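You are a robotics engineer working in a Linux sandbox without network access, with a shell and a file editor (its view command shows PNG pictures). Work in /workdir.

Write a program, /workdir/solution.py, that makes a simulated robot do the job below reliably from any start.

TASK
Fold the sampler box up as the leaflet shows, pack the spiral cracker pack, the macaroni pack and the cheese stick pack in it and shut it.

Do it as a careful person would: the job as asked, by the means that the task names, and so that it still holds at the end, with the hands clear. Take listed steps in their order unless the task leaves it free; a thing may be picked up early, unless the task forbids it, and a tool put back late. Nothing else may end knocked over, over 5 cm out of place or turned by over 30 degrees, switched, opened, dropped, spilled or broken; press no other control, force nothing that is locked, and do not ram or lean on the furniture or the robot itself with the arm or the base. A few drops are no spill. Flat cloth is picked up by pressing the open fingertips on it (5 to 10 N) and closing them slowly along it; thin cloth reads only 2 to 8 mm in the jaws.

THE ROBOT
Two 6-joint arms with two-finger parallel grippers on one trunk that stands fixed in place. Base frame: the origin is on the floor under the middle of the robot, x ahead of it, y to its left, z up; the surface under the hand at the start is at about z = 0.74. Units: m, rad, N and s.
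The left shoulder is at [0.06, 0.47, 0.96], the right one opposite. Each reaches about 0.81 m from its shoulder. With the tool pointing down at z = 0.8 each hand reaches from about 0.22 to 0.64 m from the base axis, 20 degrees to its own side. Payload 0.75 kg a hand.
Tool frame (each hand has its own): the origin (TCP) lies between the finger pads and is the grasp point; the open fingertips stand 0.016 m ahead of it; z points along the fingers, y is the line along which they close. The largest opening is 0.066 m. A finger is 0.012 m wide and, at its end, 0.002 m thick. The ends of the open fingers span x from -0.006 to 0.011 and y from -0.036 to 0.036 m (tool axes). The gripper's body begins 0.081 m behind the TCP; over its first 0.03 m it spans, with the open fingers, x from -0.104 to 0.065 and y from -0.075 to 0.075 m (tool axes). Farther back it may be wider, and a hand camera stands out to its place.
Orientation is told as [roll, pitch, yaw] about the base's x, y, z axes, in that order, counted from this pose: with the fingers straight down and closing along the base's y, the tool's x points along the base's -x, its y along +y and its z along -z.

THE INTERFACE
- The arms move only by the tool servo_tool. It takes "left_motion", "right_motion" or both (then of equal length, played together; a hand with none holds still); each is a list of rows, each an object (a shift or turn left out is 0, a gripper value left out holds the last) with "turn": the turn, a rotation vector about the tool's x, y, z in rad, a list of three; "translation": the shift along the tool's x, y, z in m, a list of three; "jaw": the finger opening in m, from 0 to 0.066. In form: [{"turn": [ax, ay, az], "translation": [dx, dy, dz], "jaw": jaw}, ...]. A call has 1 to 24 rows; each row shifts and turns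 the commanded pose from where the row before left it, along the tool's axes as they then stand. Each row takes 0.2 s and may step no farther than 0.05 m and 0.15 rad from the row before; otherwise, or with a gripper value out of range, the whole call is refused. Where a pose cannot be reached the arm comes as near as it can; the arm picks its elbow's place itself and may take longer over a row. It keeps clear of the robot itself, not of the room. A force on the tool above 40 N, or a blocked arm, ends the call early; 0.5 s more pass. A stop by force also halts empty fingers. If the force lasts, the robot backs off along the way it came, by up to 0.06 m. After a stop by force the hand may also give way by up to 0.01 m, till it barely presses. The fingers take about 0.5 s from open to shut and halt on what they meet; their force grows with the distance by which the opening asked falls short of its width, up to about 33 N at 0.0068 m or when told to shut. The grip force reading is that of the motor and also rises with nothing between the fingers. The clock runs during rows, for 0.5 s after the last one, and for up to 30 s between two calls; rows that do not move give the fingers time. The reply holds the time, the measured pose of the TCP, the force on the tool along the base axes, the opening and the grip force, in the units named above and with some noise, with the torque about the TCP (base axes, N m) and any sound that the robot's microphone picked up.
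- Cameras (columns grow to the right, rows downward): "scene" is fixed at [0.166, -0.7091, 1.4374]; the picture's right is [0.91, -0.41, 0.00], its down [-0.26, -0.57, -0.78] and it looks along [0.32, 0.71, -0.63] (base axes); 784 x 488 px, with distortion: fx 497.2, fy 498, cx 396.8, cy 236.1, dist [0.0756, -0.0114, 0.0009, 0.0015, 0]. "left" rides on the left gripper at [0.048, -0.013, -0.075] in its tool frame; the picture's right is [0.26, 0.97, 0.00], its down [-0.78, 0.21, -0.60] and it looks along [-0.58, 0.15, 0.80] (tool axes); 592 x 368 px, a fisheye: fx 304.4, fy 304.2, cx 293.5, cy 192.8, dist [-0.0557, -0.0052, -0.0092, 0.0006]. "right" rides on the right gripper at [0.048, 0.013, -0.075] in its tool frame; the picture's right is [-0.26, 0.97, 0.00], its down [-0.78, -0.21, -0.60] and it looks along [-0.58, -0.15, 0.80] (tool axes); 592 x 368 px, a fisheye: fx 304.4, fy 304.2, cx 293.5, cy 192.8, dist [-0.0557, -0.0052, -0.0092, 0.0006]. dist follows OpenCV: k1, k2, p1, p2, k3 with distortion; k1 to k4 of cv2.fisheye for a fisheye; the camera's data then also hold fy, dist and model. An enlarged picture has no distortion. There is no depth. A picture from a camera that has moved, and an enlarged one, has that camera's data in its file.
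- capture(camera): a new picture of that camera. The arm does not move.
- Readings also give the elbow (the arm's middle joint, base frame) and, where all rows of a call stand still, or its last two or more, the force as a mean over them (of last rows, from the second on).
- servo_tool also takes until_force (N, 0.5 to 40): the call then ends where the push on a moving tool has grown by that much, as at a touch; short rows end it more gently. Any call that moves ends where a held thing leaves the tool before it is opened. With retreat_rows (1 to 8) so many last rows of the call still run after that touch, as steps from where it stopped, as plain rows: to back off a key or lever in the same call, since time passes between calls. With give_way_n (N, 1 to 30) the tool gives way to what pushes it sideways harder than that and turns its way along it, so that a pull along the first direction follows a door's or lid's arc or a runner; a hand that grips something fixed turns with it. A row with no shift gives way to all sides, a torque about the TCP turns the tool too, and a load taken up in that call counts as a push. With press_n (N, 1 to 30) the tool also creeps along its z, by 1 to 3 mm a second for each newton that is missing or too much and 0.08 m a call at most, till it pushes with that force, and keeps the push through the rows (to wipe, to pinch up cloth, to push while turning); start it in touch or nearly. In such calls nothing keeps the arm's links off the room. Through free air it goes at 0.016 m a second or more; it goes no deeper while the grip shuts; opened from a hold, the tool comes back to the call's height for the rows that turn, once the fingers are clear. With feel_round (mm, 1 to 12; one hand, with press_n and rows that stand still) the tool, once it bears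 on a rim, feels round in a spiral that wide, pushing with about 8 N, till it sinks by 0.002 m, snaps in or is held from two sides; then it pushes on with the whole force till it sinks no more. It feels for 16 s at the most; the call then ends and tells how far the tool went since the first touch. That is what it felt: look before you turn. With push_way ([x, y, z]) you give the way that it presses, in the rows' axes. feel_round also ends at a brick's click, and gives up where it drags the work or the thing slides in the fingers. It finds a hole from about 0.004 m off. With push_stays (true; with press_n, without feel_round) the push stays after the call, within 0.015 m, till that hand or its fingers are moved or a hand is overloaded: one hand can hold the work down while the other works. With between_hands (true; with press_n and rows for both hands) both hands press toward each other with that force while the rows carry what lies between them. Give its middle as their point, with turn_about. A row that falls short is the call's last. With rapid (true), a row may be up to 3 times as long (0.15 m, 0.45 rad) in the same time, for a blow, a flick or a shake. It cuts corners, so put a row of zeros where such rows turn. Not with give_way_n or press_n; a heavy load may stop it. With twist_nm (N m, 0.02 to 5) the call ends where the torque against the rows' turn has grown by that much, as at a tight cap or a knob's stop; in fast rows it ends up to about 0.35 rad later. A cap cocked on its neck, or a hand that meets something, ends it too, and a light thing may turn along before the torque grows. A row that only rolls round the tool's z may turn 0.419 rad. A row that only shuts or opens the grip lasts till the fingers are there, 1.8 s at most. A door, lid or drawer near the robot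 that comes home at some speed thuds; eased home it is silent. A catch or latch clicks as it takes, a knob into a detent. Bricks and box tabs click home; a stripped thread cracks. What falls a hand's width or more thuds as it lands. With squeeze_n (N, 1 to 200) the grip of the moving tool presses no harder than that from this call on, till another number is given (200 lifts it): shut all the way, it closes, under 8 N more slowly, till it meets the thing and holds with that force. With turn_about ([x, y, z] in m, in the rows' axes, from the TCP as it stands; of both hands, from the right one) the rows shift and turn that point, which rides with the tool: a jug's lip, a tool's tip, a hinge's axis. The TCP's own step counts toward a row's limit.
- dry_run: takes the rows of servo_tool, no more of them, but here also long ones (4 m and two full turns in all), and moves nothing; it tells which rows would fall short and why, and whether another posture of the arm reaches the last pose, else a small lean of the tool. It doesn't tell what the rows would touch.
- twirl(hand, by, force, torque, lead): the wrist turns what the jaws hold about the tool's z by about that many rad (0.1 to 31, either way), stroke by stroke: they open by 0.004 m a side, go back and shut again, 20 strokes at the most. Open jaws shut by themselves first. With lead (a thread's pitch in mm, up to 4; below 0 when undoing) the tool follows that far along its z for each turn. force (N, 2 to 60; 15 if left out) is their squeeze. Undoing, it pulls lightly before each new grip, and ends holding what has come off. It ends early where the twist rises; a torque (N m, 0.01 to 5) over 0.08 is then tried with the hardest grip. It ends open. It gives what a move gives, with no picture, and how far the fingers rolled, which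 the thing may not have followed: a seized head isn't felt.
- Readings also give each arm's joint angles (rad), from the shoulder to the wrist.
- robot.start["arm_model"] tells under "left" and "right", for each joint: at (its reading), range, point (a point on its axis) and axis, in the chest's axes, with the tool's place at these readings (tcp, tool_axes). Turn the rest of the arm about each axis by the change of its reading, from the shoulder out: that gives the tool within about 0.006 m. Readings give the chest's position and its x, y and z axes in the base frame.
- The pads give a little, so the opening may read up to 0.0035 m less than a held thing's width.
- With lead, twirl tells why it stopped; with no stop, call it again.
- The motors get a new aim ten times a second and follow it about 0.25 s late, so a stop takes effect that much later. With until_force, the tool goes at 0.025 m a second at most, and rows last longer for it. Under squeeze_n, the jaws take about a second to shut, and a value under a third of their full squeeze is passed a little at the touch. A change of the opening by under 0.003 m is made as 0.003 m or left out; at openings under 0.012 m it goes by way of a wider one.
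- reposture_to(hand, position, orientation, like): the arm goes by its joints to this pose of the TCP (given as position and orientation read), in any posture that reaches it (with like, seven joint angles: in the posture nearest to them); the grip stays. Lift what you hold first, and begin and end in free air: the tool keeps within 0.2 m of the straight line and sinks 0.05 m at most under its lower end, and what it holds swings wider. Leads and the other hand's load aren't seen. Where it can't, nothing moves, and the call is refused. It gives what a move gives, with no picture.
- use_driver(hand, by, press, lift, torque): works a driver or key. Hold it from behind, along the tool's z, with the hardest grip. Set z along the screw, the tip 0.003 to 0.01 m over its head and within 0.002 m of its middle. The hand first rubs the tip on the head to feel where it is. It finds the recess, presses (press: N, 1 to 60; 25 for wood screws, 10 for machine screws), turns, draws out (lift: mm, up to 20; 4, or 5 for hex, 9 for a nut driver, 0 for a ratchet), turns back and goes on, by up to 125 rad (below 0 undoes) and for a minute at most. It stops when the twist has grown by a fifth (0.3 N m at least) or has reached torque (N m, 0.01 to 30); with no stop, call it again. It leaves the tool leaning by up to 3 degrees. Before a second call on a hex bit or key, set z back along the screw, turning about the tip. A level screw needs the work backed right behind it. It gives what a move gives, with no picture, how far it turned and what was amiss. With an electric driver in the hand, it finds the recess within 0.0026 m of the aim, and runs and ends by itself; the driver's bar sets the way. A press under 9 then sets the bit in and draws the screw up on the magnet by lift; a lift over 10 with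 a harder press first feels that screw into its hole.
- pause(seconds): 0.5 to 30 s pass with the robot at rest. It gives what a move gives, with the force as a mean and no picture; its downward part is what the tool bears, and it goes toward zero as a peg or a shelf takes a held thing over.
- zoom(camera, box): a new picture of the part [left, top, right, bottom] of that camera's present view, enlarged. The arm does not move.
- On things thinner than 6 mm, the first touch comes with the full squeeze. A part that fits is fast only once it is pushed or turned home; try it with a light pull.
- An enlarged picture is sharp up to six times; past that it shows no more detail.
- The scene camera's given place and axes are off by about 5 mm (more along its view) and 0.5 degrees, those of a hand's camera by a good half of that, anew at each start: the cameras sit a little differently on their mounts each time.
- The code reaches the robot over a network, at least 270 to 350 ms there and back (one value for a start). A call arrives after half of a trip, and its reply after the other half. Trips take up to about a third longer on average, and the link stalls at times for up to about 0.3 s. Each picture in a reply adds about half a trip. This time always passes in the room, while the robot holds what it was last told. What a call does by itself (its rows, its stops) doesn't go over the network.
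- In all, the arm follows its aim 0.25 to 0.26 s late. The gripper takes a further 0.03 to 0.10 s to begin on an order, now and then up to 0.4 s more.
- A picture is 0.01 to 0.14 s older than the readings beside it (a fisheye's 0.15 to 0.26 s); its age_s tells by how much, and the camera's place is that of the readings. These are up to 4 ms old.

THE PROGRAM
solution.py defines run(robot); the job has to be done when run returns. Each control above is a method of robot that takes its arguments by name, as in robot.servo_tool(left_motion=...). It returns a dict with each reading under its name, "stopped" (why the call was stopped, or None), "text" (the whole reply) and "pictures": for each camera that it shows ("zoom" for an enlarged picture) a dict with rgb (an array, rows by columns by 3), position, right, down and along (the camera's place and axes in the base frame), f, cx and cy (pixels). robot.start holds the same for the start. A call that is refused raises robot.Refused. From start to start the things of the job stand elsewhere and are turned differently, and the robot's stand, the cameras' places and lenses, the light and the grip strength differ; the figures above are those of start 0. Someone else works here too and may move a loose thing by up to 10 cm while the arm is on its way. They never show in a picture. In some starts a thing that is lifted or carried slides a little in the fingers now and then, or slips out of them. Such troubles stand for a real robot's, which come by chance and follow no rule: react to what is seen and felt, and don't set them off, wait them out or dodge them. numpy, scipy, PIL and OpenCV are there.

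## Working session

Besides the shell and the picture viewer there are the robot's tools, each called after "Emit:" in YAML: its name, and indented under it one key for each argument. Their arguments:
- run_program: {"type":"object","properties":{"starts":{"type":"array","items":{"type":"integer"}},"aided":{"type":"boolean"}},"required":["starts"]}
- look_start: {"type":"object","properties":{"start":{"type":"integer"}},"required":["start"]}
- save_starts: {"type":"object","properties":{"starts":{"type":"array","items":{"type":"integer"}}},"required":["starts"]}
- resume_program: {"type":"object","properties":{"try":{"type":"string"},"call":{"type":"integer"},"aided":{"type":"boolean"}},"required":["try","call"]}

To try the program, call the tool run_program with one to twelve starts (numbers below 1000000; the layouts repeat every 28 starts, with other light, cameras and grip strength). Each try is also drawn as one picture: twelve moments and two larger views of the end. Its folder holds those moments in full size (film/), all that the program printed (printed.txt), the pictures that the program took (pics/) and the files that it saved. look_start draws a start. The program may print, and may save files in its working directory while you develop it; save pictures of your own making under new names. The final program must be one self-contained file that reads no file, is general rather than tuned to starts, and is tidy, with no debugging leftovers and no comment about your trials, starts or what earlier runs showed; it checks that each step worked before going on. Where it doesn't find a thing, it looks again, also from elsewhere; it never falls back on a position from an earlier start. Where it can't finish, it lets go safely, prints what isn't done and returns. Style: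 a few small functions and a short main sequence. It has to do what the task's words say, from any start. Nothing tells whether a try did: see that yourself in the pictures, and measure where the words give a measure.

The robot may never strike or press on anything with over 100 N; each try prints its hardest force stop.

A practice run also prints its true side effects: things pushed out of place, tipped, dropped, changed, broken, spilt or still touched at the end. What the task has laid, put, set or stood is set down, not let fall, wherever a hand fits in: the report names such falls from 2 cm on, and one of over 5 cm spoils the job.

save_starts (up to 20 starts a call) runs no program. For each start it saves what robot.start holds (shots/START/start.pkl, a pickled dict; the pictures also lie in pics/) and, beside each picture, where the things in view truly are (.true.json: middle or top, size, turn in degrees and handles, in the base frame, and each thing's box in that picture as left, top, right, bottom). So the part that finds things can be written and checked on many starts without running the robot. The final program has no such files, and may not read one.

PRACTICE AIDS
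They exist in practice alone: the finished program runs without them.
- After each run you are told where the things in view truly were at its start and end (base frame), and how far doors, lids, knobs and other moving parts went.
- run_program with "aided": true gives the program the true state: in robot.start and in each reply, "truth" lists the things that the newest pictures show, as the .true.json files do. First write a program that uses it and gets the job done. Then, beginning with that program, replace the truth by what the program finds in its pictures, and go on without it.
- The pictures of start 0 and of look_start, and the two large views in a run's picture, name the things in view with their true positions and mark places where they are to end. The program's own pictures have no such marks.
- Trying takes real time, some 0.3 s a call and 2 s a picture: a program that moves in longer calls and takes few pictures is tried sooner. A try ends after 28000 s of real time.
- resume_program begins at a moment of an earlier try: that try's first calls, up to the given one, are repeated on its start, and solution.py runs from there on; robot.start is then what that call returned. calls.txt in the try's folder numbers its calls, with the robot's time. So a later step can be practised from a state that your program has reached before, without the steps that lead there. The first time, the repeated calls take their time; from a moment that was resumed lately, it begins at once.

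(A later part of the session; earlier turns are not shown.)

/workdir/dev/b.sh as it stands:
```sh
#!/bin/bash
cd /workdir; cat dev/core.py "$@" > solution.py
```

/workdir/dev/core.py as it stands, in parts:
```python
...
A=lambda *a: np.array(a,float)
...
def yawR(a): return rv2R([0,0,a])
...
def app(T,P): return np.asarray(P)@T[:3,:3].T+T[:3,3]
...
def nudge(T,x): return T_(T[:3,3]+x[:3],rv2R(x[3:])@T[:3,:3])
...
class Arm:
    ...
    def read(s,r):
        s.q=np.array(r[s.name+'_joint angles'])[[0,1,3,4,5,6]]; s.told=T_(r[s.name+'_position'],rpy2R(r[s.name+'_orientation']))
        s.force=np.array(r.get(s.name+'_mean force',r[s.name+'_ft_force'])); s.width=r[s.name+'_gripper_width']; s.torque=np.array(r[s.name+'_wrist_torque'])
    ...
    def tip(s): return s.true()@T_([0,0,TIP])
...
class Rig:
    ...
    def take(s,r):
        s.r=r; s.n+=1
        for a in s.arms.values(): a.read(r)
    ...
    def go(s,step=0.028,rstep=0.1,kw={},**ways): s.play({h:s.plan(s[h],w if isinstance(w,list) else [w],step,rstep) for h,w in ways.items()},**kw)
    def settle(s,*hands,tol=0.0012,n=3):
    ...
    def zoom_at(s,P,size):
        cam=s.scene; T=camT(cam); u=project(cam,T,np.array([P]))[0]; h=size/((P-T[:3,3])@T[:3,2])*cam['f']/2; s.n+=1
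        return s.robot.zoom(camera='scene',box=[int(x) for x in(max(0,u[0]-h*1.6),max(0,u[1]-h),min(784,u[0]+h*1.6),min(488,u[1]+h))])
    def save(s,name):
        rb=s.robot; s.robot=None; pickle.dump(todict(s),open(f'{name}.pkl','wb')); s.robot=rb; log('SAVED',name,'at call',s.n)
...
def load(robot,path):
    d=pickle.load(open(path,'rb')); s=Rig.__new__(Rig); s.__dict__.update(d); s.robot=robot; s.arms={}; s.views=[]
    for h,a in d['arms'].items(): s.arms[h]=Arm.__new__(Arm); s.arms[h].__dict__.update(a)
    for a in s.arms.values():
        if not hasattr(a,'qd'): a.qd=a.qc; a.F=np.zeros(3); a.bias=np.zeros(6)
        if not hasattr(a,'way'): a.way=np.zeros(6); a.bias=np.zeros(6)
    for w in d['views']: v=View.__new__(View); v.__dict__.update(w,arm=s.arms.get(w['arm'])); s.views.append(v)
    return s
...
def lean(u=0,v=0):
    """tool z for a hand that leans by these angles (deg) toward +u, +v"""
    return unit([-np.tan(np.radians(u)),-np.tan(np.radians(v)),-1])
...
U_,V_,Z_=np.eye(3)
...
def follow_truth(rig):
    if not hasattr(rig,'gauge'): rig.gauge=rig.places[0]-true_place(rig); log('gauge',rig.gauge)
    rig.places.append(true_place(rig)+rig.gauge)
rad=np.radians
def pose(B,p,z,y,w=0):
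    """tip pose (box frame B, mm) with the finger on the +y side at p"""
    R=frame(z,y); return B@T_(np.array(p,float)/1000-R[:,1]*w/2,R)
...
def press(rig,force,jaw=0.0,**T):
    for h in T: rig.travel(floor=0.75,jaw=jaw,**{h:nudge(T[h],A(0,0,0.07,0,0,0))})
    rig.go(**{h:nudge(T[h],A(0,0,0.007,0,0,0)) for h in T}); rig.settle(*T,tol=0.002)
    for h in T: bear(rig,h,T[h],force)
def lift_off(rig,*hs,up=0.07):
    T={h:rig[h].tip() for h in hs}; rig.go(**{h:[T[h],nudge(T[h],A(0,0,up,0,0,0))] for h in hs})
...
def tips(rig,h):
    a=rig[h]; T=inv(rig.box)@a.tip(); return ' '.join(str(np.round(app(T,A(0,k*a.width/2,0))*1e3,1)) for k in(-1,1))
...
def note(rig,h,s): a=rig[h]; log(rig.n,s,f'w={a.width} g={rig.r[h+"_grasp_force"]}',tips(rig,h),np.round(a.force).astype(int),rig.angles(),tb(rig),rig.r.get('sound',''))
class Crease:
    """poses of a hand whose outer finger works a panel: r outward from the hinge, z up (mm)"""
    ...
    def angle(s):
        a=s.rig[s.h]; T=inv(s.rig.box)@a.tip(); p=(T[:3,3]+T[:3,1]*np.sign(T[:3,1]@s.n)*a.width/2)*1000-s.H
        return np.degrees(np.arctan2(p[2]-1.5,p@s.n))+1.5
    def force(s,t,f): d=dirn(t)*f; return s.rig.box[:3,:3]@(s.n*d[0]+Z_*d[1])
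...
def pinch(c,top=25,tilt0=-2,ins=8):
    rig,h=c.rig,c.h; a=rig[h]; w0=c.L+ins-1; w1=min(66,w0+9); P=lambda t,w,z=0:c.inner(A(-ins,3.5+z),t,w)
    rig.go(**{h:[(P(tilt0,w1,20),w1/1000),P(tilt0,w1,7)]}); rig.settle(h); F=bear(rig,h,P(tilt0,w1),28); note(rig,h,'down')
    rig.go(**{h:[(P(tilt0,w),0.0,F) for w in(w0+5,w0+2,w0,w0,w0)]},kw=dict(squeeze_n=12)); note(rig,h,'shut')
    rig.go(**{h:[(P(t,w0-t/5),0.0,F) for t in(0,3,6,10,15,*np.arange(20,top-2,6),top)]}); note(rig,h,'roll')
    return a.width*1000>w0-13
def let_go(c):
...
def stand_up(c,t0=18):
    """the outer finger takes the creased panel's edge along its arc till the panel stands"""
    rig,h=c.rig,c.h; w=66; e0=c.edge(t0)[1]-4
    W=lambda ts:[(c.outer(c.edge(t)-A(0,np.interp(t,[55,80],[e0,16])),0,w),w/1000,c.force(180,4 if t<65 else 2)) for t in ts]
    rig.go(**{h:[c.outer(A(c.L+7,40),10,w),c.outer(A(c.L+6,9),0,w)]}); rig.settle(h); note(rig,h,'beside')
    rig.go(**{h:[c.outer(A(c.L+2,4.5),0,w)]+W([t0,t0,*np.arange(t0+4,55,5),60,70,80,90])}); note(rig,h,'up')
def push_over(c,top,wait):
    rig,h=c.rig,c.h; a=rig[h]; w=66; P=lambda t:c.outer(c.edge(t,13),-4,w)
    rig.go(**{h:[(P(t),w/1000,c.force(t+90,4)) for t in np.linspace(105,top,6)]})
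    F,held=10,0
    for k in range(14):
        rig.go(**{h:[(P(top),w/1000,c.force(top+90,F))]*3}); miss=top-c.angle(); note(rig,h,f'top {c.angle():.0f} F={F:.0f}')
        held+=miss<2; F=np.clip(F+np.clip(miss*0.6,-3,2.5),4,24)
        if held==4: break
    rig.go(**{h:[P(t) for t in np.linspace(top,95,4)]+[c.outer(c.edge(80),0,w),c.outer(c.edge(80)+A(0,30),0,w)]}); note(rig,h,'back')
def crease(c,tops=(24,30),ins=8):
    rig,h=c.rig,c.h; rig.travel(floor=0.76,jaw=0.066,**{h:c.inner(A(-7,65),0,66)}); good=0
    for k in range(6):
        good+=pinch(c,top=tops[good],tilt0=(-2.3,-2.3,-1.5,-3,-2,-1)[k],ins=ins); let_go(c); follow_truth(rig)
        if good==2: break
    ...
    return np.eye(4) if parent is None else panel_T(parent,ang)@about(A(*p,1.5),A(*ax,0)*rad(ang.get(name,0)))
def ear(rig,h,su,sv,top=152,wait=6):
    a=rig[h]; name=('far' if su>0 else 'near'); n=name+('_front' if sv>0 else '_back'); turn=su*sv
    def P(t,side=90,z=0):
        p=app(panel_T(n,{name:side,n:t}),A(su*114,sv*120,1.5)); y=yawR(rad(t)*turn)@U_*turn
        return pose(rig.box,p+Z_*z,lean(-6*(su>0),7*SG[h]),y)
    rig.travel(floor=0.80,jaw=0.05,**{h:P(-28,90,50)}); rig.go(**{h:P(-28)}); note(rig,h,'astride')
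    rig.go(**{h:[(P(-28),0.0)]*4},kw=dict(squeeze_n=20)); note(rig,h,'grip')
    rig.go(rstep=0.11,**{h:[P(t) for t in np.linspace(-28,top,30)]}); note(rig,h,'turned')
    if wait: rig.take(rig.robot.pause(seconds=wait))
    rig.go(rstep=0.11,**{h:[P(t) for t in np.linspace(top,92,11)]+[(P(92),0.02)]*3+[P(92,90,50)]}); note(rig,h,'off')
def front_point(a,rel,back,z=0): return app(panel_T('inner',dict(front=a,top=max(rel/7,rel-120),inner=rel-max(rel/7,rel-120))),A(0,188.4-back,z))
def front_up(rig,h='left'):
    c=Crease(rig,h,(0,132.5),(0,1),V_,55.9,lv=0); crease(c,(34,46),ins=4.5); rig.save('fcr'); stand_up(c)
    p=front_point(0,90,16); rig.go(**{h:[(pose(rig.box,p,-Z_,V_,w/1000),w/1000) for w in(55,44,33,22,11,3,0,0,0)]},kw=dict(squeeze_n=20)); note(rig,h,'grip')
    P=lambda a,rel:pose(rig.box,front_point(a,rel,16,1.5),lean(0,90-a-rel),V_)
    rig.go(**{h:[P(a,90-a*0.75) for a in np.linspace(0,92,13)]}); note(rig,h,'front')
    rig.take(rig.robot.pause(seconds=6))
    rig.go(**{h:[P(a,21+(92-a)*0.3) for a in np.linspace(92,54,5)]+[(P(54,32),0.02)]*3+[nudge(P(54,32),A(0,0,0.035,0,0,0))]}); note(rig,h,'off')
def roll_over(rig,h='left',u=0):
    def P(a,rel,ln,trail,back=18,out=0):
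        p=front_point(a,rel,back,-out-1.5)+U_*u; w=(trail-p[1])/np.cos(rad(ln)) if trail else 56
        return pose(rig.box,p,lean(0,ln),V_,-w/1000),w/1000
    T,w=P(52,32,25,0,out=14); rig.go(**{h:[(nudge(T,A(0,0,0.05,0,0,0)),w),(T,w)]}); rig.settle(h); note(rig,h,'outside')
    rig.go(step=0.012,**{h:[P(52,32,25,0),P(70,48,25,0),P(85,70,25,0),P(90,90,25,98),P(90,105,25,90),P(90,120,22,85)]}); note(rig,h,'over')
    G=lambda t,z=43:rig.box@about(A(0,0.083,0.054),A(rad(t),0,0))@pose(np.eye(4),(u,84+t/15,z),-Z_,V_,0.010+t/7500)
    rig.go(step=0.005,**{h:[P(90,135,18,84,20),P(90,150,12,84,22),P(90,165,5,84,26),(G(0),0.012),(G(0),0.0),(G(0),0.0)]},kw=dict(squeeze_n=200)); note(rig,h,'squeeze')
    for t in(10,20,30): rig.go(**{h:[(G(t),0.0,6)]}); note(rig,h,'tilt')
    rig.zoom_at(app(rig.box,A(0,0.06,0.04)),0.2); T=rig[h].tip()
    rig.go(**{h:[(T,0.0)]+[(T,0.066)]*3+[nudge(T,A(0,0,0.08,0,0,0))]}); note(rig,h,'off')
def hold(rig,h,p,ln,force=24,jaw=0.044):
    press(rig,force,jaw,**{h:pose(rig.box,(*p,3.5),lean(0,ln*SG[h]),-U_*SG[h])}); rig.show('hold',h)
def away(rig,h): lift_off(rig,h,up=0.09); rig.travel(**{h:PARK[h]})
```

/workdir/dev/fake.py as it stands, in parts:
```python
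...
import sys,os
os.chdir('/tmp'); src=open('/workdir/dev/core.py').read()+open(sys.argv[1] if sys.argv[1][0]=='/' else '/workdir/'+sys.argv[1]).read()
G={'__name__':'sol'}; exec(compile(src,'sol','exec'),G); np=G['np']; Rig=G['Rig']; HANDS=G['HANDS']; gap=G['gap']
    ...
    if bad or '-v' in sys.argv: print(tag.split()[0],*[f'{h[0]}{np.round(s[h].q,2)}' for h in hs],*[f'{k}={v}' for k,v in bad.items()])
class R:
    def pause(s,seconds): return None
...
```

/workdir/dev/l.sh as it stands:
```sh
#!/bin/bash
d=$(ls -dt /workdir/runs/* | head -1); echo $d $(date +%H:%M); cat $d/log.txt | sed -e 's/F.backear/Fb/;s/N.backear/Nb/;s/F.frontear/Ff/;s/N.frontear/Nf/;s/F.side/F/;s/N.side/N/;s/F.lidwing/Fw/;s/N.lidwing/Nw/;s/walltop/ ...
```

```bash
cd /workdir; dev/l.sh 170 60 " (top|back|off|over|squeeze|tilt) |SAVED|TEXT|UNR" | sed -e 's/[FN][bf]=\(89\|90\|91\) //g;s/w=0.06[0-9]* g=[0-9.]* \[[^]]*\] \[[^]]*\]//;s/(\[.*//'
```

```text
/workdir/runs/041_start13 18:52
93 top 145 F=10  [7 -1 17] Fb=-21 Ff=-21 F=144 
94 top 150 F=12  [6 0 18] Fb=-36 Ff=-36 F=149 
95 top 160 F=15  [10 -4 15] Fb=-74 Ff=-74 F=160 
96 top 160 F=12  [8 -3 7] Fb=-73 Ff=-73 F=159 
97 top 159 F=10  [6 -2 5] Fb=-71 Ff=-71 F=158 
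98 top 158 F=8  [3 -1 4] Fb=-69 Ff=-69 F=157 
99 back  [-1 0 -4] Fb=-38 Ff=-38 F=92 
117 top 148 F=10  [-7 2 22] Fb=-38 Ff=-38 F=92 Nb=-36 Nf=-36 N=150 
118 top 158 F=12  [-4 -3 16] Fb=-38 Ff=-38 F=92 Nb=-72 Nf=-72 N=159 
119 top 158 F=11  [-2 -3 10] Fb=-38 Ff=-38 F=92 Nb=-73 Nf=-73 N=159 
120 top 156 F=10  [-4 -2 7] Fb=-38 Ff=-38 F=92 Nb=-71 Nf=-71 N=158 
121 top 156 F=10  [-3 -1 6] Fb=-38 Ff=-38 F=92 Nb=-70 Nf=-70 N=158 
122 back  [0 0 -4] Fb=-38 F=92 Nb=-38 Nf=-38 N=92 
SAVED sides at call 122
137 off w=0.02 g=0.0 [43.7 68. 76.3] [43.3 87.8 73.9] [-1 0 -3] back=-1 Fb=-38 F=92 lid=1 Nb=-38 
144 off w=0.02 g=0.1 [-46.6 67.1 80. ] [-45.8 87. 77.6] [-1 0 -3] back=-1 Fb=-38 Nb=-38 N=92 
160 off w=0.02 g=0.0 [43.6 -85.1 72.6] [43.8 -65.2 75. ] [1 0 -4] front=-2 inner=1 F=92 Nb=-38 N=92 
UNREACHABLE transit right [0.287 -0.064 0.819] 0.016461462236681993 [1.0543 0.4828 1.6731 0.0194 0.8623 3.0143]
UNREACHABLE right [0.287 -0.064 0.769] 0.0136 [1.05 0.58 1.7 0.03 0.74 3.01]
UNREACHABLE right [0.287 -0.064 0.769] 0.0136 [1.05 0.58 1.7 0.03 0.74 3.01]
UNREACHABLE right [0.287 -0.064 0.769] 0.0136 [1.05 0.58 1.7 0.03 0.74 3.01]
UNREACHABLE right [0.287 -0.064 0.769] 0.0136 [1.05 0.58 1.7 0.03 0.74 3.01]
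UNREACHABLE right [0.287 -0.064 0.769] 0.0136 [1.05 0.58 1.7 0.03 0.74 3.01]
UNREACHABLE right [0.287 -0.064 0.769] 0.0136 [1.05 0.58 1.7 0.03 0.74 3.01]
167 off w=0.02 g=0.0 [-44.1 -86.7 73.1] [-44.9 -66.9 75.6] [0 -1 -3] front=-1 inner=1 F=92 N=90 
SAVED ears4 at call 167
SAVED fcr at call 219
228 off w=0.02 g=0.1 [0.3 109.2 115.4] [0.3 129.1 114.1] [0 1 -3] front=47 inner=52 
SAVED fup at call 228
232 over w=0.0361 g=0.4 [5. 53.1 48.4] [5. 86.6 34.9] [-4 5 4] front=83 inner=109 F=88 N=85 top=8 
233 squeeze w=0.0122 g=33.2 [4.5 67.4 45.1] [4.5 79.6 45. ] [-1 0 -1] back=3 front=90 inner=127 F=88 N=87 top=35 
234 tilt w=0.0096 g=30.6 [3.7 73.5 36.6] [3.7 83. 38.2] [1 0 1] front=91 inner=124 F=88 N=87 top=54 
235 tilt w=0.0117 g=32.9 [3.4 73.3 36.3] [3.3 84.4 40.1] [-1 0 4] back=1 front=90 inner=121 F=88 N=88 top=58 
236 tilt w=0.0148 g=33.0 [3.5 72.5 36.4] [3.4 85.5 43.5] [-1 1 6] back=2 front=90 inner=120 F=88 N=88 top=59 
238 off  [-1 1 -3] front=52 inner=73 Nf=88 top=31 
SAVED front at call 238
```

```bash
cd /workdir; dev/l.sh 170 100 | awk '$1>=167 && $1<=233' | sed -e 's/[FN][bf]=\(89\|90\|91\) //g;s/(\[/ [/' | grep -v " down " | cut -c1-150
```

```text
167 off w=0.02 g=0.0 [-44.1 -86.7 73.1] [-44.9 -66.9 75.6] [0 -1 -3] front=-1 inner=1 F=92 N=90  [0.395, 0.051], -180.0) 
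176 hold t=397 | r [0.1 -113.5 2.6] c[-15 -7 -24] F[-2 -2 25] | F=92 N=90  [0.395, 0.051, 0.742], -180.0) 
181 shut w=0.0582 g=9.8 [-0.2 129. 3.2] [-0.5 187.1 0.7] [-5 4 27] top=1  [0.395, 0.051], -180.0) 
182 roll w=0.0523 g=7.7 [-0.6 133.5 3.6] [-0.7 176.3 33.8] [-9 10 30] inner=29 Ff=88 top=14  [0.395, 0.051], -180.0) 
183 open w=0.0655 g=0.0 [1.4 133.9 19.3] [1.7 187.3 57.2] [6 -6 -4] inner=9 Ff=86  [0.395, 0.051], -180.0) 
189 shut w=0.058 g=9.8 [-0.8 128.3 3.4] [-1.6 186.3 1.2] [-5 6 31] inner=9 Ff=86 top=2  [0.395, 0.051], -180.0) 
190 roll w=0.045 g=4.2 [-0.7 138.6 5.1] [-1.5 168.7 38.5] [-11 17 32] inner=59 Ff=83 Nf=86 top=5  [0.395, 0.051], -180.0) 
191 open w=0.066 g=0.1 [-0.8 135.8 17.3] [-1.7 179.3 66.8] [3 -4 -3] inner=27 Ff=84 Nf=84  [0.396, 0.051], -180.0) 
197 shut w=0.0484 g=4.2 [-1.5 128.5 3.1] [-1.8 176.9 1.3] [-3 2 26] inner=31 Ff=84 Nf=84 top=3  [0.396, 0.051], -180.0) 
198 roll w=0.0101 g=4.1 [-3.2 137.2 4.3] [-3.1 144.4 11.4] [1 -8 11] inner=109 Ff=84 Nf=82 top=11  [0.395, 0.052], -180.0) 
199 open w=0.065 g=0.0 [-0.7 133.6 3.8] [-0.1 178. 51.3] [4 -2 -2] inner=60 Ff=84 Nf=80 top=2  [0.396, 0.052], -180.0) 
203 shut w=0.059 g=7.3 [-0.4 130.5 2.8] [-0.7 189.4 0.3] [-6 6 30] inner=60 Ff=84 Nf=80 top=2  [0.396, 0.052], -180.0) 
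204 roll w=0.0096 g=0.6 [-3.1 134.2 4.4] [-3. 140.9 11.2] [3 -5 12] inner=116 Ff=84 Nf=80 top=6  [0.396, 0.052], -180.0) 
205 open w=0.0658 g=0.0 [-1. 120.6 5. ] [-0.5 166.3 52.4] [5 -7 -3] inner=64 Ff=84 Nf=79 top=2  [0.395, 0.052], -179.0) 
211 shut w=0.0437 g=3.8 [-0.7 129.5 2.7] [-0.9 173.1 0.7] [-3 0 24] inner=64 Ff=84 Nf=79 top=2  [0.395, 0.052], -179.0) 
212 roll w=0.0031 g=9.3 [-4.5 136.6 4.4] [-4.5 138.7 6.6] [1 -4 9] inner=122 Ff=84 Nf=78 top=7  [0.395, 0.053], -179.0) 
213 open w=0.066 g=0.0 [-0.1 122.8 4.8] [0.5 169.1 51.8] [6 -7 -4] inner=66 Ff=84 Nf=78 top=3  [0.395, 0.053], -179.0) 
217 shut w=0.0447 g=1.8 [0.9 127.5 3. ] [0.7 172.2 1.7] [-1 0 24] inner=66 Ff=84 Nf=78 top=3  [0.395, 0.053], -179.0) 
218 roll w=0.0029 g=10.1 [-4.2 136.3 4.7] [-4.1 138.4 6.7] [1 -5 10] inner=122 Ff=84 Nf=78 top=9  [0.394, 0.054], -179.0) 
219 open w=0.0658 g=0.1 [-0.1 121. 4.9] [0.9 167. 52. ] [5 -5 -2] inner=68 Ff=84 Nf=78 top=2  [0.394, 0.053], -179.0) 
223 beside w=0.0658 g=0.0 [0.4 127.9 10.5] [0.4 193.7 10.5] [-4 3 0] inner=68 Ff=84 Nf=78 top=2  [0.394, 0.053], -179.0) 
224 up w=0.066 g=0.2 [0.1 67.6 41.7] [0.5 133.6 42.1] [-5 6 1] front=2 inner=94 Ff=84 F=90 Nf=78 top=5  [0.394, 0.053], -179.0) 
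225 grip w=0.0021 g=32.9 [0.4 139.4 35.7] [0.4 141.5 35.7] [3 -4 -2] inner=83 Ff=84 Nf=78 top=5  [0.394, 0.053], -179.0) 
226 front w=0.0031 g=17.2 [2.5 70.8 87.8] [2.5 73.6 89. ] [-8 10 1] front=81 inner=39 F=88 Nf=88 N=85  [0.396, 0.053], -180.0) 
228 off w=0.02 g=0.1 [0.3 109.2 115.4] [0.3 129.1 114.1] [0 1 -3] front=47 inner=52  [0.396, 0.053], -180.0) 
231 outside w=0.0562 g=0.0 [-0.8 136.7 75.7] [-0.6 187.6 52.1] [-4 2 -1] front=47 inner=52  [0.396, 0.053], -180.0) 
232 over w=0.0361 g=0.4 [5. 53.1 48.4] [5. 86.6 34.9] [-4 5 4] front=83 inner=109 F=88 N=85 top=8  [0.396, 0.053], -180.0) 
233 squeeze w=0.0122 g=33.2 [4.5 67.4 45.1] [4.5 79.6 45. ] [-1 0 -1] back=3 front=90 inner=127 F=88 N=87 top=35  [0.396, 0.053], -180.0) 
```

```bash
cd /workdir
python3 - <<'E'
s=open('/workdir/dev/core.py').read()
i=s.index("    F,held=10,0"); j=s.index("    rig.go(**{h:[P(t) for t in np.linspace(top,95,4)]")
s=s[:i]+'''    for F in(13,16,19,22):
        rig.go(**{h:[(P(top),w/1000,c.force(top+90,F))]*5}); note(rig,h,f'top {c.angle():.0f} F={F:.0f}')
        if c.angle()>top-2: break
    rig.take(rig.robot.pause(seconds=wait))
'''+s[j:]
s=s.replace("jaw=0.05,**{h:P(-28,90,50)}); rig.go(**{h:P(-28)})","jaw=0.062,**{h:P(-12,92,50)}); rig.go(**{h:P(-12)})").replace("[(P(-28),0.0)]*4","[(P(-12),0.0)]*4").replace("np.linspace(-28,top,30)","np.linspace(-12,top,29)")
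s=s.replace("def ear(rig,h,su,sv,top=152","def ear(rig,h,su,sv,top=159").replace("A(su*114,sv*120,1.5)","A(su*118,sv*120,1.5)").replace("def P(t,side=90,z=0)","def P(t,side=91,z=0)").replace("np.linspace(top,92,11)]+[(P(92),0.02)]*3+[P(92,90,50)]","np.linspace(top,96,11)]+[(P(96),0.02)]*3+[P(96,91,45)]")
s=s.replace("P(t,w0-t/5)","P(t,w0-t/10)").replace("crease(c,(34,46),ins=4.5)","crease(c,(32,37),ins=4.5)").replace("return a.width*1000>w0-13","return a.width*1000>w0-20")
open('/workdir/dev/core.py','w').write(s)
E
cat > dev/e2.py <<'E'
def run(robot):
    rig=load(robot,'/workdir/runs/041_start13/sides.pkl'); h='left'
    away(rig,h); lift_off(rig,'right'); follow_truth(rig); hold(rig,'right',(0,-150),15)
    for su in(1,-1): ear(rig,h,su,1); follow_truth(rig)
    away(rig,'right'); hold(rig,'left',(0,150),15)
    for su in(1,-1): ear(rig,'right',su,-1); follow_truth(rig)
    rig.save('ears4')
    away(rig,'right'); away(rig,h); follow_truth(rig); hold(rig,'right',(0,-112),25)
    front_up(rig); follow_truth(rig); rig.save('fup'); roll_over(rig); rig.save('front')
E
python3 dev/fake.py dev/e2.py; dev/b.sh dev/e2.py
```

```text
turned r[ 0.89  1.16  0.55 -0.06  1.25  2.13] lim=0.065
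off r[ 0.89  0.85  1.01 -0.06  1.11  1.02] lim=0.082
-- ears4 335
-- fcr 423
-- fup 439
-- front 453
```

Emit:
resume_program:
  try: "runs/041_start13"
  call: 122
  aided: true

```text
start 13: the program ran to its end; ended at 472 s after 86 calls; force stops 0; side effects: sampler back is still touched; picture: runs/042_start13/film.png
truly, at the start (base frame, m): sampler box middle [0.411, 0.001, 0.741], turned -179.0 degrees; spiral cracker pack middle [0.624, 0.186, 0.754], turned 34.0 degrees; sampler box inside top [0.411, -0.001, 0.743], turned -179.0 degrees; macaroni pack middle [0.476, 0.299, 0.754], turned 73.0 degrees; cheese stick pack middle [0.37, -0.385, 0.754], turned -119.0 degrees; sampler box right back ear middle [0.301, -0.107, 0.741], turned to 0.0 degrees (shut 90.0, open 0.0); sampler box back wall middle [0.413, -0.106, 0.741], turned to -0.0 degrees (shut 90.0, open 0.0); sampler box right side middle [0.299, -0.001, 0.741], turned to 0.0 degrees (shut 90.0, open 0.0); sampler box right lid wing middle [0.312, -0.213, 0.741], turned to 0.0 degrees (shut 90.0, open 0.0); sampler box lid middle [0.414, -0.208, 0.741], turned to 0.0 degrees (shut 90.0, open 0.0); sampler box right front ear middle [0.298, 0.107, 0.741], turned to -0.0 degrees (shut 90.0, open 0.0); sampler box inner wall middle [0.409, 0.166, 0.741], turned to -0.0 degrees (shut 90.0, open 0.0); sampler box wall top middle [0.409, 0.137, 0.741], turned to -0.0 degrees (shut 90.0, open 0.0); sampler box front wall middle [0.41, 0.108, 0.741], turned to -0.0 degrees (shut 90.0, open 0.0); sampler box left back ear middle [0.525, -0.104, 0.741], turned to 0.0 degrees (shut 90.0, open 0.0); sampler box leaflet middle [0.641, -0.124, 0.89], turned -90.0 degrees
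truly, at the end (base frame, m): sampler box middle [0.396, 0.051, 0.741], turned -180.0 degrees; spiral cracker pack middle [0.624, 0.186, 0.754], turned 34.0 degrees; sampler box inside top [0.396, 0.049, 0.743], turned -180.0 degrees; macaroni pack middle [0.476, 0.299, 0.754], turned 73.0 degrees; cheese stick pack middle [0.37, -0.385, 0.754], turned -119.0 degrees; sampler box back wall middle [0.396, -0.057, 0.741], turned to -0.0 degrees (shut 90.0, open 0.0); sampler box inner wall middle [0.395, 0.142, 0.799], turned to 73.7 degrees (shut 90.0, open 0.0); sampler box left back ear middle [0.454, -0.026, 0.767], turned to 93.1 degrees (shut 90.0, open 0.0); sampler box right back ear middle [0.338, -0.025, 0.767], turned to 94.3 degrees (shut 90.0, open 0.0); sampler box lid middle [0.396, -0.159, 0.742], turned to 0.4 degrees (shut 90.0, open 0.0); sampler box wall top middle [0.395, 0.164, 0.785], turned to 29.5 degrees (shut 90.0, open 0.0); sampler box front wall middle [0.395, 0.148, 0.762], turned to 52.1 degrees (shut 90.0, open 0.0); sampler box left front ear middle [0.453, 0.129, 0.767], turned to 89.4 degrees (shut 90.0, open 0.0); sampler box right front ear middle [0.338, 0.13, 0.767], turned to 88.4 degrees (shut 90.0, open 0.0); sampler box left lid wing middle [0.498, -0.161, 0.742], turned to 0.3 degrees (shut 90.0, open 0.0); sampler box right lid wing middle [0.295, -0.162, 0.742], turned to 0.2 degrees (shut 90.0, open 0.0)
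truly, parts that move: sampler box right back ear turns from 90 (shut) to 0 (open) degrees: 0 at the start, -73.1 to 159.8 on the way, 94.3 at the end; sampler box back wall turns from 90 (shut) to 0 (open) degrees: -0 at the start, -5.2 to 2.8 on the way, -0 at the end; sampler box right side turns from 90 (shut) to 0 (open) degrees: 0 at the start, 0 to 159.3 on the way, 89.3 at the end; sampler box right lid wing turns from 90 (shut) to 0 (open) degrees: 0 at the start, 0 to 0.3 on the way, 0.2 at the end; sampler box lid turns from 90 (shut) to 0 (open) degrees: 0 at the start, -0.5 to 4 on the way, 0.4 at the end; sampler box right front ear turns from 90 (shut) to 0 (open) degrees: -0 at the start, -73.2 to 157.1 on the way, 88.4 at the end; sampler box inner wall turns from 90 (shut) to 0 (open) degrees: -0 at the start, -0 to 132.1 on the way, 73.7 at the end; sampler box wall top turns from 90 (shut) to 0 (open) degrees: -0 at the start, -0.4 to 58.8 on the way, 29.5 at the end
```

```bash
cd /workdir; dev/l.sh 170 60 " (turned|roll|open|up|front|off|over|squeeze|tilt) |SAVED|TEXT|UNR" | sed -e 's/(\[.*//'
```

```text
/workdir/runs/042_start13 18:58
134 turned w=0.0023 g=19.0 [66.9 37.6 29.3] [64.8 38.4 29. ] [-6 4 0] back=-4 front=1 Fb=-38 Ff=157 F=94 lid=3 Nb=-38 
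137 off w=0.02 g=0.0 [43.5 64.7 74.8] [41.8 84.4 72.4] [0 -1 -3] back=-1 front=1 Fb=-38 Ff=93 F=92 lid=1 Nb=-38 
142 turned w=0.0023 g=18.9 [-72.1 36.2 32.7] [-70. 37. 32.6] [4 -9 -3] back=-4 front=1 Fb=-38 Ff=93 lid=3 Nb=-38 Nf=157 N=90 
144 off w=0.0198 g=0.0 [-45.8 65.3 76.9] [-43.8 84.9 74.5] [-1 1 -3] back=-1 Fb=-38 Ff=93 lid=1 Nb=-38 Nf=93 N=92 
157 turned w=0.0026 g=17.6 [65.8 -39.1 28.8] [68.2 -38.2 29.1] [0 1 2] back=2 front=-6 inner=3 Fb=158 Ff=93 F=92 Nb=-38 Nf=93 N=92 top=2 
160 off w=0.02 g=0.0 [41.1 -84.1 69.7] [42.7 -64.3 72.2] [0 1 -3] front=-2 inner=1 Fb=93 Ff=93 F=92 Nb=-38 Nf=93 N=92 
165 turned w=0.0034 g=19.0 [-72.2 -33.7 32.8] [-75.4 -32.5 32.9] [5 14 -3] back=2 front=-9 inner=4 Fb=93 Ff=93 F=92 Nb=159 Nf=93 N=83 top=2 
167 off w=0.0203 g=0.1 [-43.5 -86.7 70.4] [-45.7 -66.6 72.7] [0 0 -3] front=-1 Fb=93 Ff=93 F=92 Nb=94 Nf=93 N=89 
SAVED ears4 at call 167
183 roll w=0.0525 g=9.8 [-0.9 131.8 3.5] [-1. 175.9 32.1] [-5 5 27] inner=26 Fb=93 Ff=93 Nb=94 Nf=93 top=14 
184 open w=0.066 g=0.0 [0.5 131.3 20.1] [0.8 186.7 56. ] [5 -5 -4] inner=8 Fb=93 Ff=93 Nb=94 Nf=93 top=1 
189 roll w=0.0499 g=6.1 [-1.6 133.2 4.2] [-1.7 172.3 35.2] [-10 12 28] inner=42 Fb=93 Ff=92 Nb=94 Nf=92 top=12 
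190 open w=0.066 g=0.1 [1.8 132.4 19.5] [1.5 183.8 60.8] [4 -6 -4] inner=17 Fb=93 Ff=93 Nb=94 Nf=92 top=2 
SAVED fcr at call 190
193 up w=0.066 g=0.0 [4.8 73.7 42.2] [4.4 139.7 42.6] [-5 9 3] front=10 inner=64 Fb=93 Ff=93 F=89 Nb=94 Nf=92 top=15 
195 front w=0.0021 g=19.3 [2.8 67.8 88.9] [2.8 69.8 89.8] [-8 10 1] back=2 front=89 inner=22 Fb=93 Ff=93 F=89 Nb=94 Nf=92 N=88 top=2 
197 off w=0.02 g=0.1 [1.5 108.3 116.9] [1.3 128.3 115.5] [-1 0 -2] front=50 inner=30 Fb=93 Ff=93 Nb=94 Nf=92 top=2 
SAVED fup at call 197
202 over w=0.0372 g=0.8 [4.2 50. 51.5] [4.1 84.3 37.2] [-4 5 6] front=91 inner=94 Fb=93 Ff=93 F=89 Nb=94 Nf=92 N=88 top=16 
203 squeeze w=0.0122 g=32.7 [4. 67.1 45.7] [4. 79.3 45.5] [-1 0 -1] back=3 front=90 inner=132 Fb=93 Ff=90 F=90 Nb=94 Nf=90 N=89 top=29 
204 tilt w=0.0109 g=33.1 [3. 71.2 37.5] [2.9 82. 39.2] [0 0 2] front=91 inner=127 Fb=93 Ff=90 F=90 Nb=94 Nf=90 N=89 top=45 
205 tilt w=0.0114 g=32.7 [3. 72.8 36.8] [2.9 83.6 40.4] [0 2 4] front=91 inner=122 Fb=93 Ff=90 F=90 Nb=94 Nf=90 N=89 top=57 
206 tilt w=0.0148 g=32.6 [3. 72.5 35.5] [2.9 85.5 42.6] [-2 3 6] back=2 front=90 inner=121 Fb=93 Ff=90 F=90 Nb=94 Nf=90 N=89 top=59 
208 off w=0.0658 g=0.0 [4.8 49. 97.9] [4.8 106.6 129.8] [0 1 -3] front=52 inner=74 Fb=93 Ff=89 Nb=94 Nf=88 top=30 
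SAVED front at call 208
```

```bash
cd /workdir
cat > dev/e2.py <<'E'
def run(robot):
    rig=load(robot,'/workdir/runs/042_start13/fup.pkl'); h='left'; u=45
    def P(a,rel,ln,trail,back=18,out=0):
        p=front_point(a,rel,back,-out-1.5)+U_*u; w=(trail-p[1])/np.cos(rad(ln)) if trail else 56
        return pose(rig.box,p,lean(0,ln),V_,-w/1000),w/1000
    T,w=P(52,32,25,0,out=14); rig.go(**{h:[(nudge(T,A(0,0,0.05,0,0,0)),w),(T,w)]}); rig.settle(h)
    rig.go(step=0.012,**{h:[P(52,32,25,0),P(70,48,25,0),P(85,70,25,0),P(90,90,25,98),P(90,105,25,90),P(90,120,22,85)]}); note(rig,h,'over')
    T=pose(rig.box,(u,83.5,20),lean(10,0),V_,0.010)
    rig.go(step=0.005,**{h:[P(90,135,18,84,16),P(90,150,12,84,14),P(90,165,5,84,14),(T,0.012)]+[(T,0.0)]*3},kw=dict(squeeze_n=200)); note(rig,h,'squeeze')
    lift_off(rig,'right',up=0.11); U=pose(rig.box,(-55,78,57),lean(-22,-25),yawR(rad(315))@V_); press(rig,12,right=U); note(rig,'right','press')
    rig.go(right=(U,None,12)); note(rig,'right','press')
    rig.go(**{h:[(T,0.0)]*4},kw=dict(squeeze_n=12)); note(rig,h,'light')
    for F in(16,20,24,28): rig.go(right=(U,None,F)); note(rig,'right','press')
    rig.go(**{h:[(T,0.0,14)]}); note(rig,h,'both')
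    rig.go(**{h:[(T,0.0,14)]*4},kw=dict(squeeze_n=5)); note(rig,h,'lighter')
    rig.zoom_at(app(rig.box,A(0,0.06,0.04)),0.2); rig.save('pressed')
    away(rig,'right'); T=rig[h].tip()
    rig.go(**{h:[(T,0.0)]+[(T,0.066)]*3+[nudge(T,A(0,0,0.08,0,0,0))]}); note(rig,h,'off')
E
python3 dev/fake.py dev/e2.py; dev/b.sh dev/e2.py
```

```text
-- pressed 482
```

Emit:
resume_program:
  try: "runs/042_start13"
  call: 197
  aided: true

```text
start 13: the program ran to its end; ended at 500 s after 24 calls; force stops 0; side effects: none; picture: runs/043_start13/film.png
truly, at the start (base frame, m): sampler box middle [0.411, 0.001, 0.741], turned -179.0 degrees; spiral cracker pack middle [0.624, 0.186, 0.754], turned 34.0 degrees; sampler box inside top [0.411, -0.001, 0.743], turned -179.0 degrees; macaroni pack middle [0.476, 0.299, 0.754], turned 73.0 degrees; cheese stick pack middle [0.37, -0.385, 0.754], turned -119.0 degrees; sampler box right back ear middle [0.301, -0.107, 0.741], turned to 0.0 degrees (shut 90.0, open 0.0); sampler box back wall middle [0.413, -0.106, 0.741], turned to -0.0 degrees (shut 90.0, open 0.0); sampler box right side middle [0.299, -0.001, 0.741], turned to 0.0 degrees (shut 90.0, open 0.0); sampler box right lid wing middle [0.312, -0.213, 0.741], turned to 0.0 degrees (shut 90.0, open 0.0); sampler box lid middle [0.414, -0.208, 0.741], turned to 0.0 degrees (shut 90.0, open 0.0); sampler box right front ear middle [0.298, 0.107, 0.741], turned to -0.0 degrees (shut 90.0, open 0.0); sampler box inner wall middle [0.409, 0.166, 0.741], turned to -0.0 degrees (shut 90.0, open 0.0); sampler box wall top middle [0.409, 0.137, 0.741], turned to -0.0 degrees (shut 90.0, open 0.0); sampler box front wall middle [0.41, 0.108,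 0.741], turned to -0.0 degrees (shut 90.0, open 0.0); sampler box left back ear middle [0.525, -0.104, 0.741], turned to 0.0 degrees (shut 90.0, open 0.0); sampler box leaflet middle [0.641, -0.124, 0.89], turned -90.0 degrees
truly, at the end (base frame, m): sampler box middle [0.393, 0.057, 0.741], turned 180.0 degrees; spiral cracker pack middle [0.624, 0.186, 0.754], turned 34.0 degrees; sampler box inside top [0.393, 0.055, 0.743], turned 180.0 degrees; macaroni pack middle [0.476, 0.299, 0.754], turned 73.0 degrees; cheese stick pack middle [0.37, -0.385, 0.754], turned -119.0 degrees; sampler box wall top middle [0.393, 0.135, 0.793], turned to 86.8 degrees (shut 90.0, open 0.0); sampler box left front ear middle [0.45, 0.135, 0.767], turned to 89.6 degrees (shut 90.0, open 0.0); sampler box inner wall middle [0.393, 0.132, 0.768], turned to 92.4 degrees (shut 90.0, open 0.0); sampler box front wall middle [0.393, 0.139, 0.767], turned to 89.4 degrees (shut 90.0, open 0.0); sampler box left side middle [0.479, 0.056, 0.767], turned to 90.0 degrees (shut 90.0, open 0.0); sampler box right front ear middle [0.336, 0.136, 0.767], turned to 89.6 degrees (shut 90.0, open 0.0); sampler box left back ear middle [0.45, -0.02, 0.767], turned to 92.9 degrees (shut 90.0, open 0.0); sampler box right side middle [0.306, 0.057, 0.767], turned to 89.3 degrees (shut 90.0, open 0.0); sampler box right back ear middle [0.334, -0.019, 0.767], turned to 94.1 degrees (shut 90.0, open 0.0); sampler box back wall middle [0.392, -0.05, 0.741], turned to 0.0 degrees (shut 90.0, open 0.0); sampler box lid middle [0.392, -0.152, 0.741], turned to -0.0 degrees (shut 90.0, open 0.0)
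truly, parts that move: sampler box right back ear turns from 90 (shut) to 0 (open) degrees: 0 at the start, -38.2 to 159.8 on the way, 94.1 at the end; sampler box back wall turns from 90 (shut) to 0 (open) degrees: -0 at the start, -5.2 to 2.2 on the way, 0 at the end; sampler box right side turns from 90 (shut) to 0 (open) degrees: 0 at the start, 0 to 92.2 on the way, 89.3 at the end; sampler box right lid wing turns from 90 (shut) to 0 (open) degrees: 0 at the start, 0 to 0.3 on the way, 0.2 at the end; sampler box lid turns from 90 (shut) to 0 (open) degrees: 0 at the start, -0.4 to 4 on the way, -0 at the end; sampler box right front ear turns from 90 (shut) to 0 (open) degrees: -0 at the start, -38.2 to 157.1 on the way, 89.6 at the end; sampler box inner wall turns from 90 (shut) to 0 (open) degrees: -0 at the start, -0 to 129.2 on the way, 92.4 at the end; sampler box wall top turns from 90 (shut) to 0 (open) degrees: -0 at the start, -0.4 to 90.3 on the way, 86.8 at the end
```

```bash
cd /workdir; dev/l.sh 170 60 | sed -e 's/(\[.*)//;s/[FN]b=9[0-9] //g'
```

```text
/workdir/runs/043_start13 19:05
199 over w=0.0361 g=0.6 [49.4 51.1 50.9] [49.3 84.5 37.1] [-5 4 5] front=91 inner=94 Ff=93 F=89 Nf=92 top=16  
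200 squeeze w=0.0127 g=23.5 [49.9 68.4 30. ] [49.9 81.1 29.8] [-6 4 10] front=90 inner=129 Ff=90 F=90 Nf=90 top=37  
208 press w=0.0 g=25.4 [-56.6 76.2 55.7] [-56.6 76.2 55.7] [-1 -2 15] back=-1 front=90 inner=120 Ff=90 F=90 Nf=90 N=89 top=59  
209 press w=0.0 g=25.6 [-56.2 76.3 55.2] [-56.2 76.3 55.2] [-3 -10 22] back=-1 front=90 inner=120 Ff=90 F=90 Nf=90 N=89 top=59  
210 light w=0.0083 g=14.7 [51.3 73.2 27.4] [51.3 81.5 27.3] [-2 2 8] back=-1 front=90 inner=119 Ff=90 F=90 Nf=90 N=89 top=61  
211 press w=0.0 g=25.6 [-55.9 76.5 55.6] [-55.9 76.5 55.6] [-1 -7 26] back=-1 front=90 inner=118 Ff=90 F=90 Nf=90 N=89 top=61  
TEXT ['heard: click, click']
212 press w=0.0 g=25.5 [-56.1 76.1 53.7] [-56.1 76.1 53.7] [-3 -4 31] back=-1 front=90 inner=100 Ff=90 F=90 Nf=90 N=89 top=81  
213 press w=0.0 g=25.8 [-55.4 76. 53.4] [-55.4 76. 53.4] [-2 -5 36] back=-1 front=90 inner=98 Ff=90 F=90 Nf=90 N=89 top=82  
214 press w=0.0 g=25.8 [-56.5 76.1 52.2] [-56.5 76.1 52.2] [-2 -4 39] back=-1 front=90 inner=92 Ff=90 F=90 Nf=90 N=89 top=88  
215 both w=0.0091 g=12.6 [49.8 72.9 19.1] [49.8 82. 19. ] [5 -5 14] front=90 inner=90 Ff=90 F=90 Nf=90 N=89 top=90  
216 lighter w=0.0091 g=5.2 [43.9 79.1 8. ] [43.9 88.2 8.1] [3 -3 9] front=90 inner=92 Ff=90 F=90 Nf=90 N=89 top=88  
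SAVED pressed at call 217
221 off w=0.0658 g=0.0 [45.7 50.4 90.3] [45.9 116.2 91.2] [-1 -1 -3] front=89 inner=92 Ff=90 F=90 Nf=90 N=89 top=87  
```

```bash
cd /workdir
python3 - <<'E'
s=open('/workdir/dev/core.py').read()
i=s.index("def roll_over"); j=s.index("def hold(")
s=s[:i]+'''def roll_over(rig,h='left',u=45):
    def P(a,rel,ln,trail,back=18,out=0):
        p=front_point(a,rel,back,-out-1.5)+U_*u; w=(trail-p[1])/np.cos(rad(ln)) if trail else 56
        return pose(rig.box,p,lean(0,ln),V_,-w/1000),w/1000
    T,w=P(52,32,25,0,out=14); rig.go(**{h:[(nudge(T,A(0,0,0.05,0,0,0)),w),(T,w)]}); rig.settle(h)
    rig.go(step=0.012,**{h:[P(52,32,25,0),P(70,48,25,0),P(85,70,25,0),P(90,90,25,98),P(90,105,25,90),P(90,120,22,85)]}); note(rig,h,'over')
    T=pose(rig.box,(u,83.5,20),lean(10,0),V_,0.010)
    rig.go(step=0.005,**{h:[P(90,135,18,84,16),P(90,150,12,84,14),P(90,165,5,84,14),(T,0.012)]+[(T,0.0)]*3},kw=dict(squeeze_n=200)); note(rig,h,'squeeze')
    lift_off(rig,'right',up=0.11); U=pose(rig.box,(-55,77.5,56),lean(-22,-25),yawR(rad(315))@V_); press(rig,18,right=U); note(rig,'right','press')
    rig.go(**{h:[(T,0.0,6)]*4},kw=dict(squeeze_n=9)); note(rig,h,'light')
    for F in(16,20,24,28):
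        rig.go(right=(U,None,F)); note(rig,'right','press')
        if 'click' in rig.r['text']: break
    T=rig[h].tip(); rig.go(**{h:[(T,0.0)]+[(T,0.066)]*3},kw=dict(squeeze_n=200)); rig.go(right=(U,None,F+3)); note(rig,'right','home')
    away(rig,'right'); lift_off(rig,h,up=0.09); note(rig,h,'off')
'''+s[j:]
open('/workdir/dev/core.py','w').write(s)
E
cat > dev/e2.py <<'E'
def run(robot):
    rig=load(robot,'/workdir/runs/042_start13/fup.pkl'); h='right'
    roll_over(rig); follow_truth(rig); hold(rig,'left',(0,-40),20,jaw=0.066); rig.save('front')
    for sg in(1,-1):
        c=Crease(rig,h,(82*sg,-225),(sg,0),U_,43.3); crease(c); stand_up(c); push_over(c,138,5); follow_truth(rig)
    rig.save('wings')
    c=Crease(rig,h,(0,-285.6),(0,-1),V_,42.9,lv=0); crease(c); stand_up(c); push_over(c,170,5); follow_truth(rig); rig.save('flap')
    rig.zoom_at(app(rig.box,A(0,-0.1,0.04)),0.35)
E
sed -i "s/^class R:/G['Rig'].text=''\nclass R:/" dev/fake.py; python3 dev/fake.py dev/e2.py | uniq | awk '!s[$0]++'; dev/b.sh dev/e2.py
```

```text
-- front 500
-- wings 648
-- flap 722
```

Emit:
resume_program:
  try: "runs/042_start13"
  call: 197
  aided: true

```text
start 13: the program ran to its end; ended at 652 s after 93 calls; force stops 0; side effects: sampler is still touched; picture: runs/044_start13/film.png
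truly, at the start (base frame, m): sampler box middle [0.411, 0.001, 0.741], turned -179.0 degrees; spiral cracker pack middle [0.624, 0.186, 0.754], turned 34.0 degrees; sampler box inside top [0.411, -0.001, 0.743], turned -179.0 degrees; macaroni pack middle [0.476, 0.299, 0.754], turned 73.0 degrees; cheese stick pack middle [0.37, -0.385, 0.754], turned -119.0 degrees; sampler box right back ear middle [0.301, -0.107, 0.741], turned to 0.0 degrees (shut 90.0, open 0.0); sampler box back wall middle [0.413, -0.106, 0.741], turned to -0.0 degrees (shut 90.0, open 0.0); sampler box right side middle [0.299, -0.001, 0.741], turned to 0.0 degrees (shut 90.0, open 0.0); sampler box right lid wing middle [0.312, -0.213, 0.741], turned to 0.0 degrees (shut 90.0, open 0.0); sampler box lid middle [0.414, -0.208, 0.741], turned to 0.0 degrees (shut 90.0, open 0.0); sampler box right front ear middle [0.298, 0.107, 0.741], turned to -0.0 degrees (shut 90.0, open 0.0); sampler box inner wall middle [0.409, 0.166, 0.741], turned to -0.0 degrees (shut 90.0, open 0.0); sampler box wall top middle [0.409, 0.137, 0.741], turned to -0.0 degrees (shut 90.0, open 0.0); sampler box front wall middle [0.41, 0.108, 0.741], turned to -0.0 degrees (shut 90.0, open 0.0); sampler box left back ear middle [0.525, -0.104, 0.741], turned to 0.0 degrees (shut 90.0, open 0.0); sampler box leaflet middle [0.641, -0.124, 0.89], turned -90.0 degrees
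truly, at the end (base frame, m): sampler box middle [0.397, 0.051, 0.741], turned 179.0 degrees; spiral cracker pack middle [0.624, 0.186, 0.754], turned 34.0 degrees; sampler box inside top [0.397, 0.049, 0.743], turned 179.0 degrees; macaroni pack middle [0.476, 0.299, 0.754], turned 73.0 degrees; cheese stick pack middle [0.37, -0.385, 0.754], turned -119.0 degrees; sampler box lid flap middle [0.393, -0.23, 0.762], turned to 102.5 degrees (shut 90.0, open 0.0); sampler box left back ear middle [0.453, -0.027, 0.767], turned to 92.9 degrees (shut 90.0, open 0.0); sampler box right back ear middle [0.337, -0.025, 0.767], turned to 94.2 degrees (shut 90.0, open 0.0); sampler box back wall middle [0.395, -0.057, 0.741], turned to 0.1 degrees (shut 90.0, open 0.0); sampler box left side middle [0.483, 0.049, 0.767], turned to 89.9 degrees (shut 90.0, open 0.0); sampler box right side middle [0.31, 0.052, 0.767], turned to 89.2 degrees (shut 90.0, open 0.0); sampler box lid middle [0.394, -0.159, 0.742], turned to -0.1 degrees (shut 90.0, open 0.0); sampler box inner wall middle [0.398, 0.125, 0.768], turned to 90.4 degrees (shut 90.0, open 0.0); sampler box front wall middle [0.398, 0.132, 0.767], turned to 89.4 degrees (shut 90.0, open 0.0); sampler box left lid wing middle [0.472, -0.163, 0.761], turned to 102.0 degrees (shut 90.0, open 0.0); sampler box wall top middle [0.398, 0.129, 0.793], turned to 88.8 degrees (shut 90.0, open 0.0)
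truly, parts that move: sampler box right back ear turns from 90 (shut) to 0 (open) degrees: 0 at the start, 0 to 94.3 on the way, 94.2 at the end; sampler box back wall turns from 90 (shut) to 0 (open) degrees: -0 at the start, -1.4 to 0.6 on the way, 0.1 at the end; sampler box right side turns from 90 (shut) to 0 (open) degrees: 0 at the start, 0 to 89.2 on the way, 89.2 at the end; sampler box right lid wing turns from 90 (shut) to 0 (open) degrees: 0 at the start, 0 to 146.7 on the way, 86 at the end; sampler box lid turns from 90 (shut) to 0 (open) degrees: 0 at the start, -0.7 to 0.4 on the way, -0.1 at the end; sampler box right front ear turns from 90 (shut) to 0 (open) degrees: -0 at the start, -0 to 92 on the way, 89.6 at the end; sampler box inner wall turns from 90 (shut) to 0 (open) degrees: -0 at the start, -0 to 128.8 on the way, 90.4 at the end; sampler box wall top turns from 90 (shut) to 0 (open) degrees: -0 at the start, -0 to 89.4 on the way, 88.8 at the end
```

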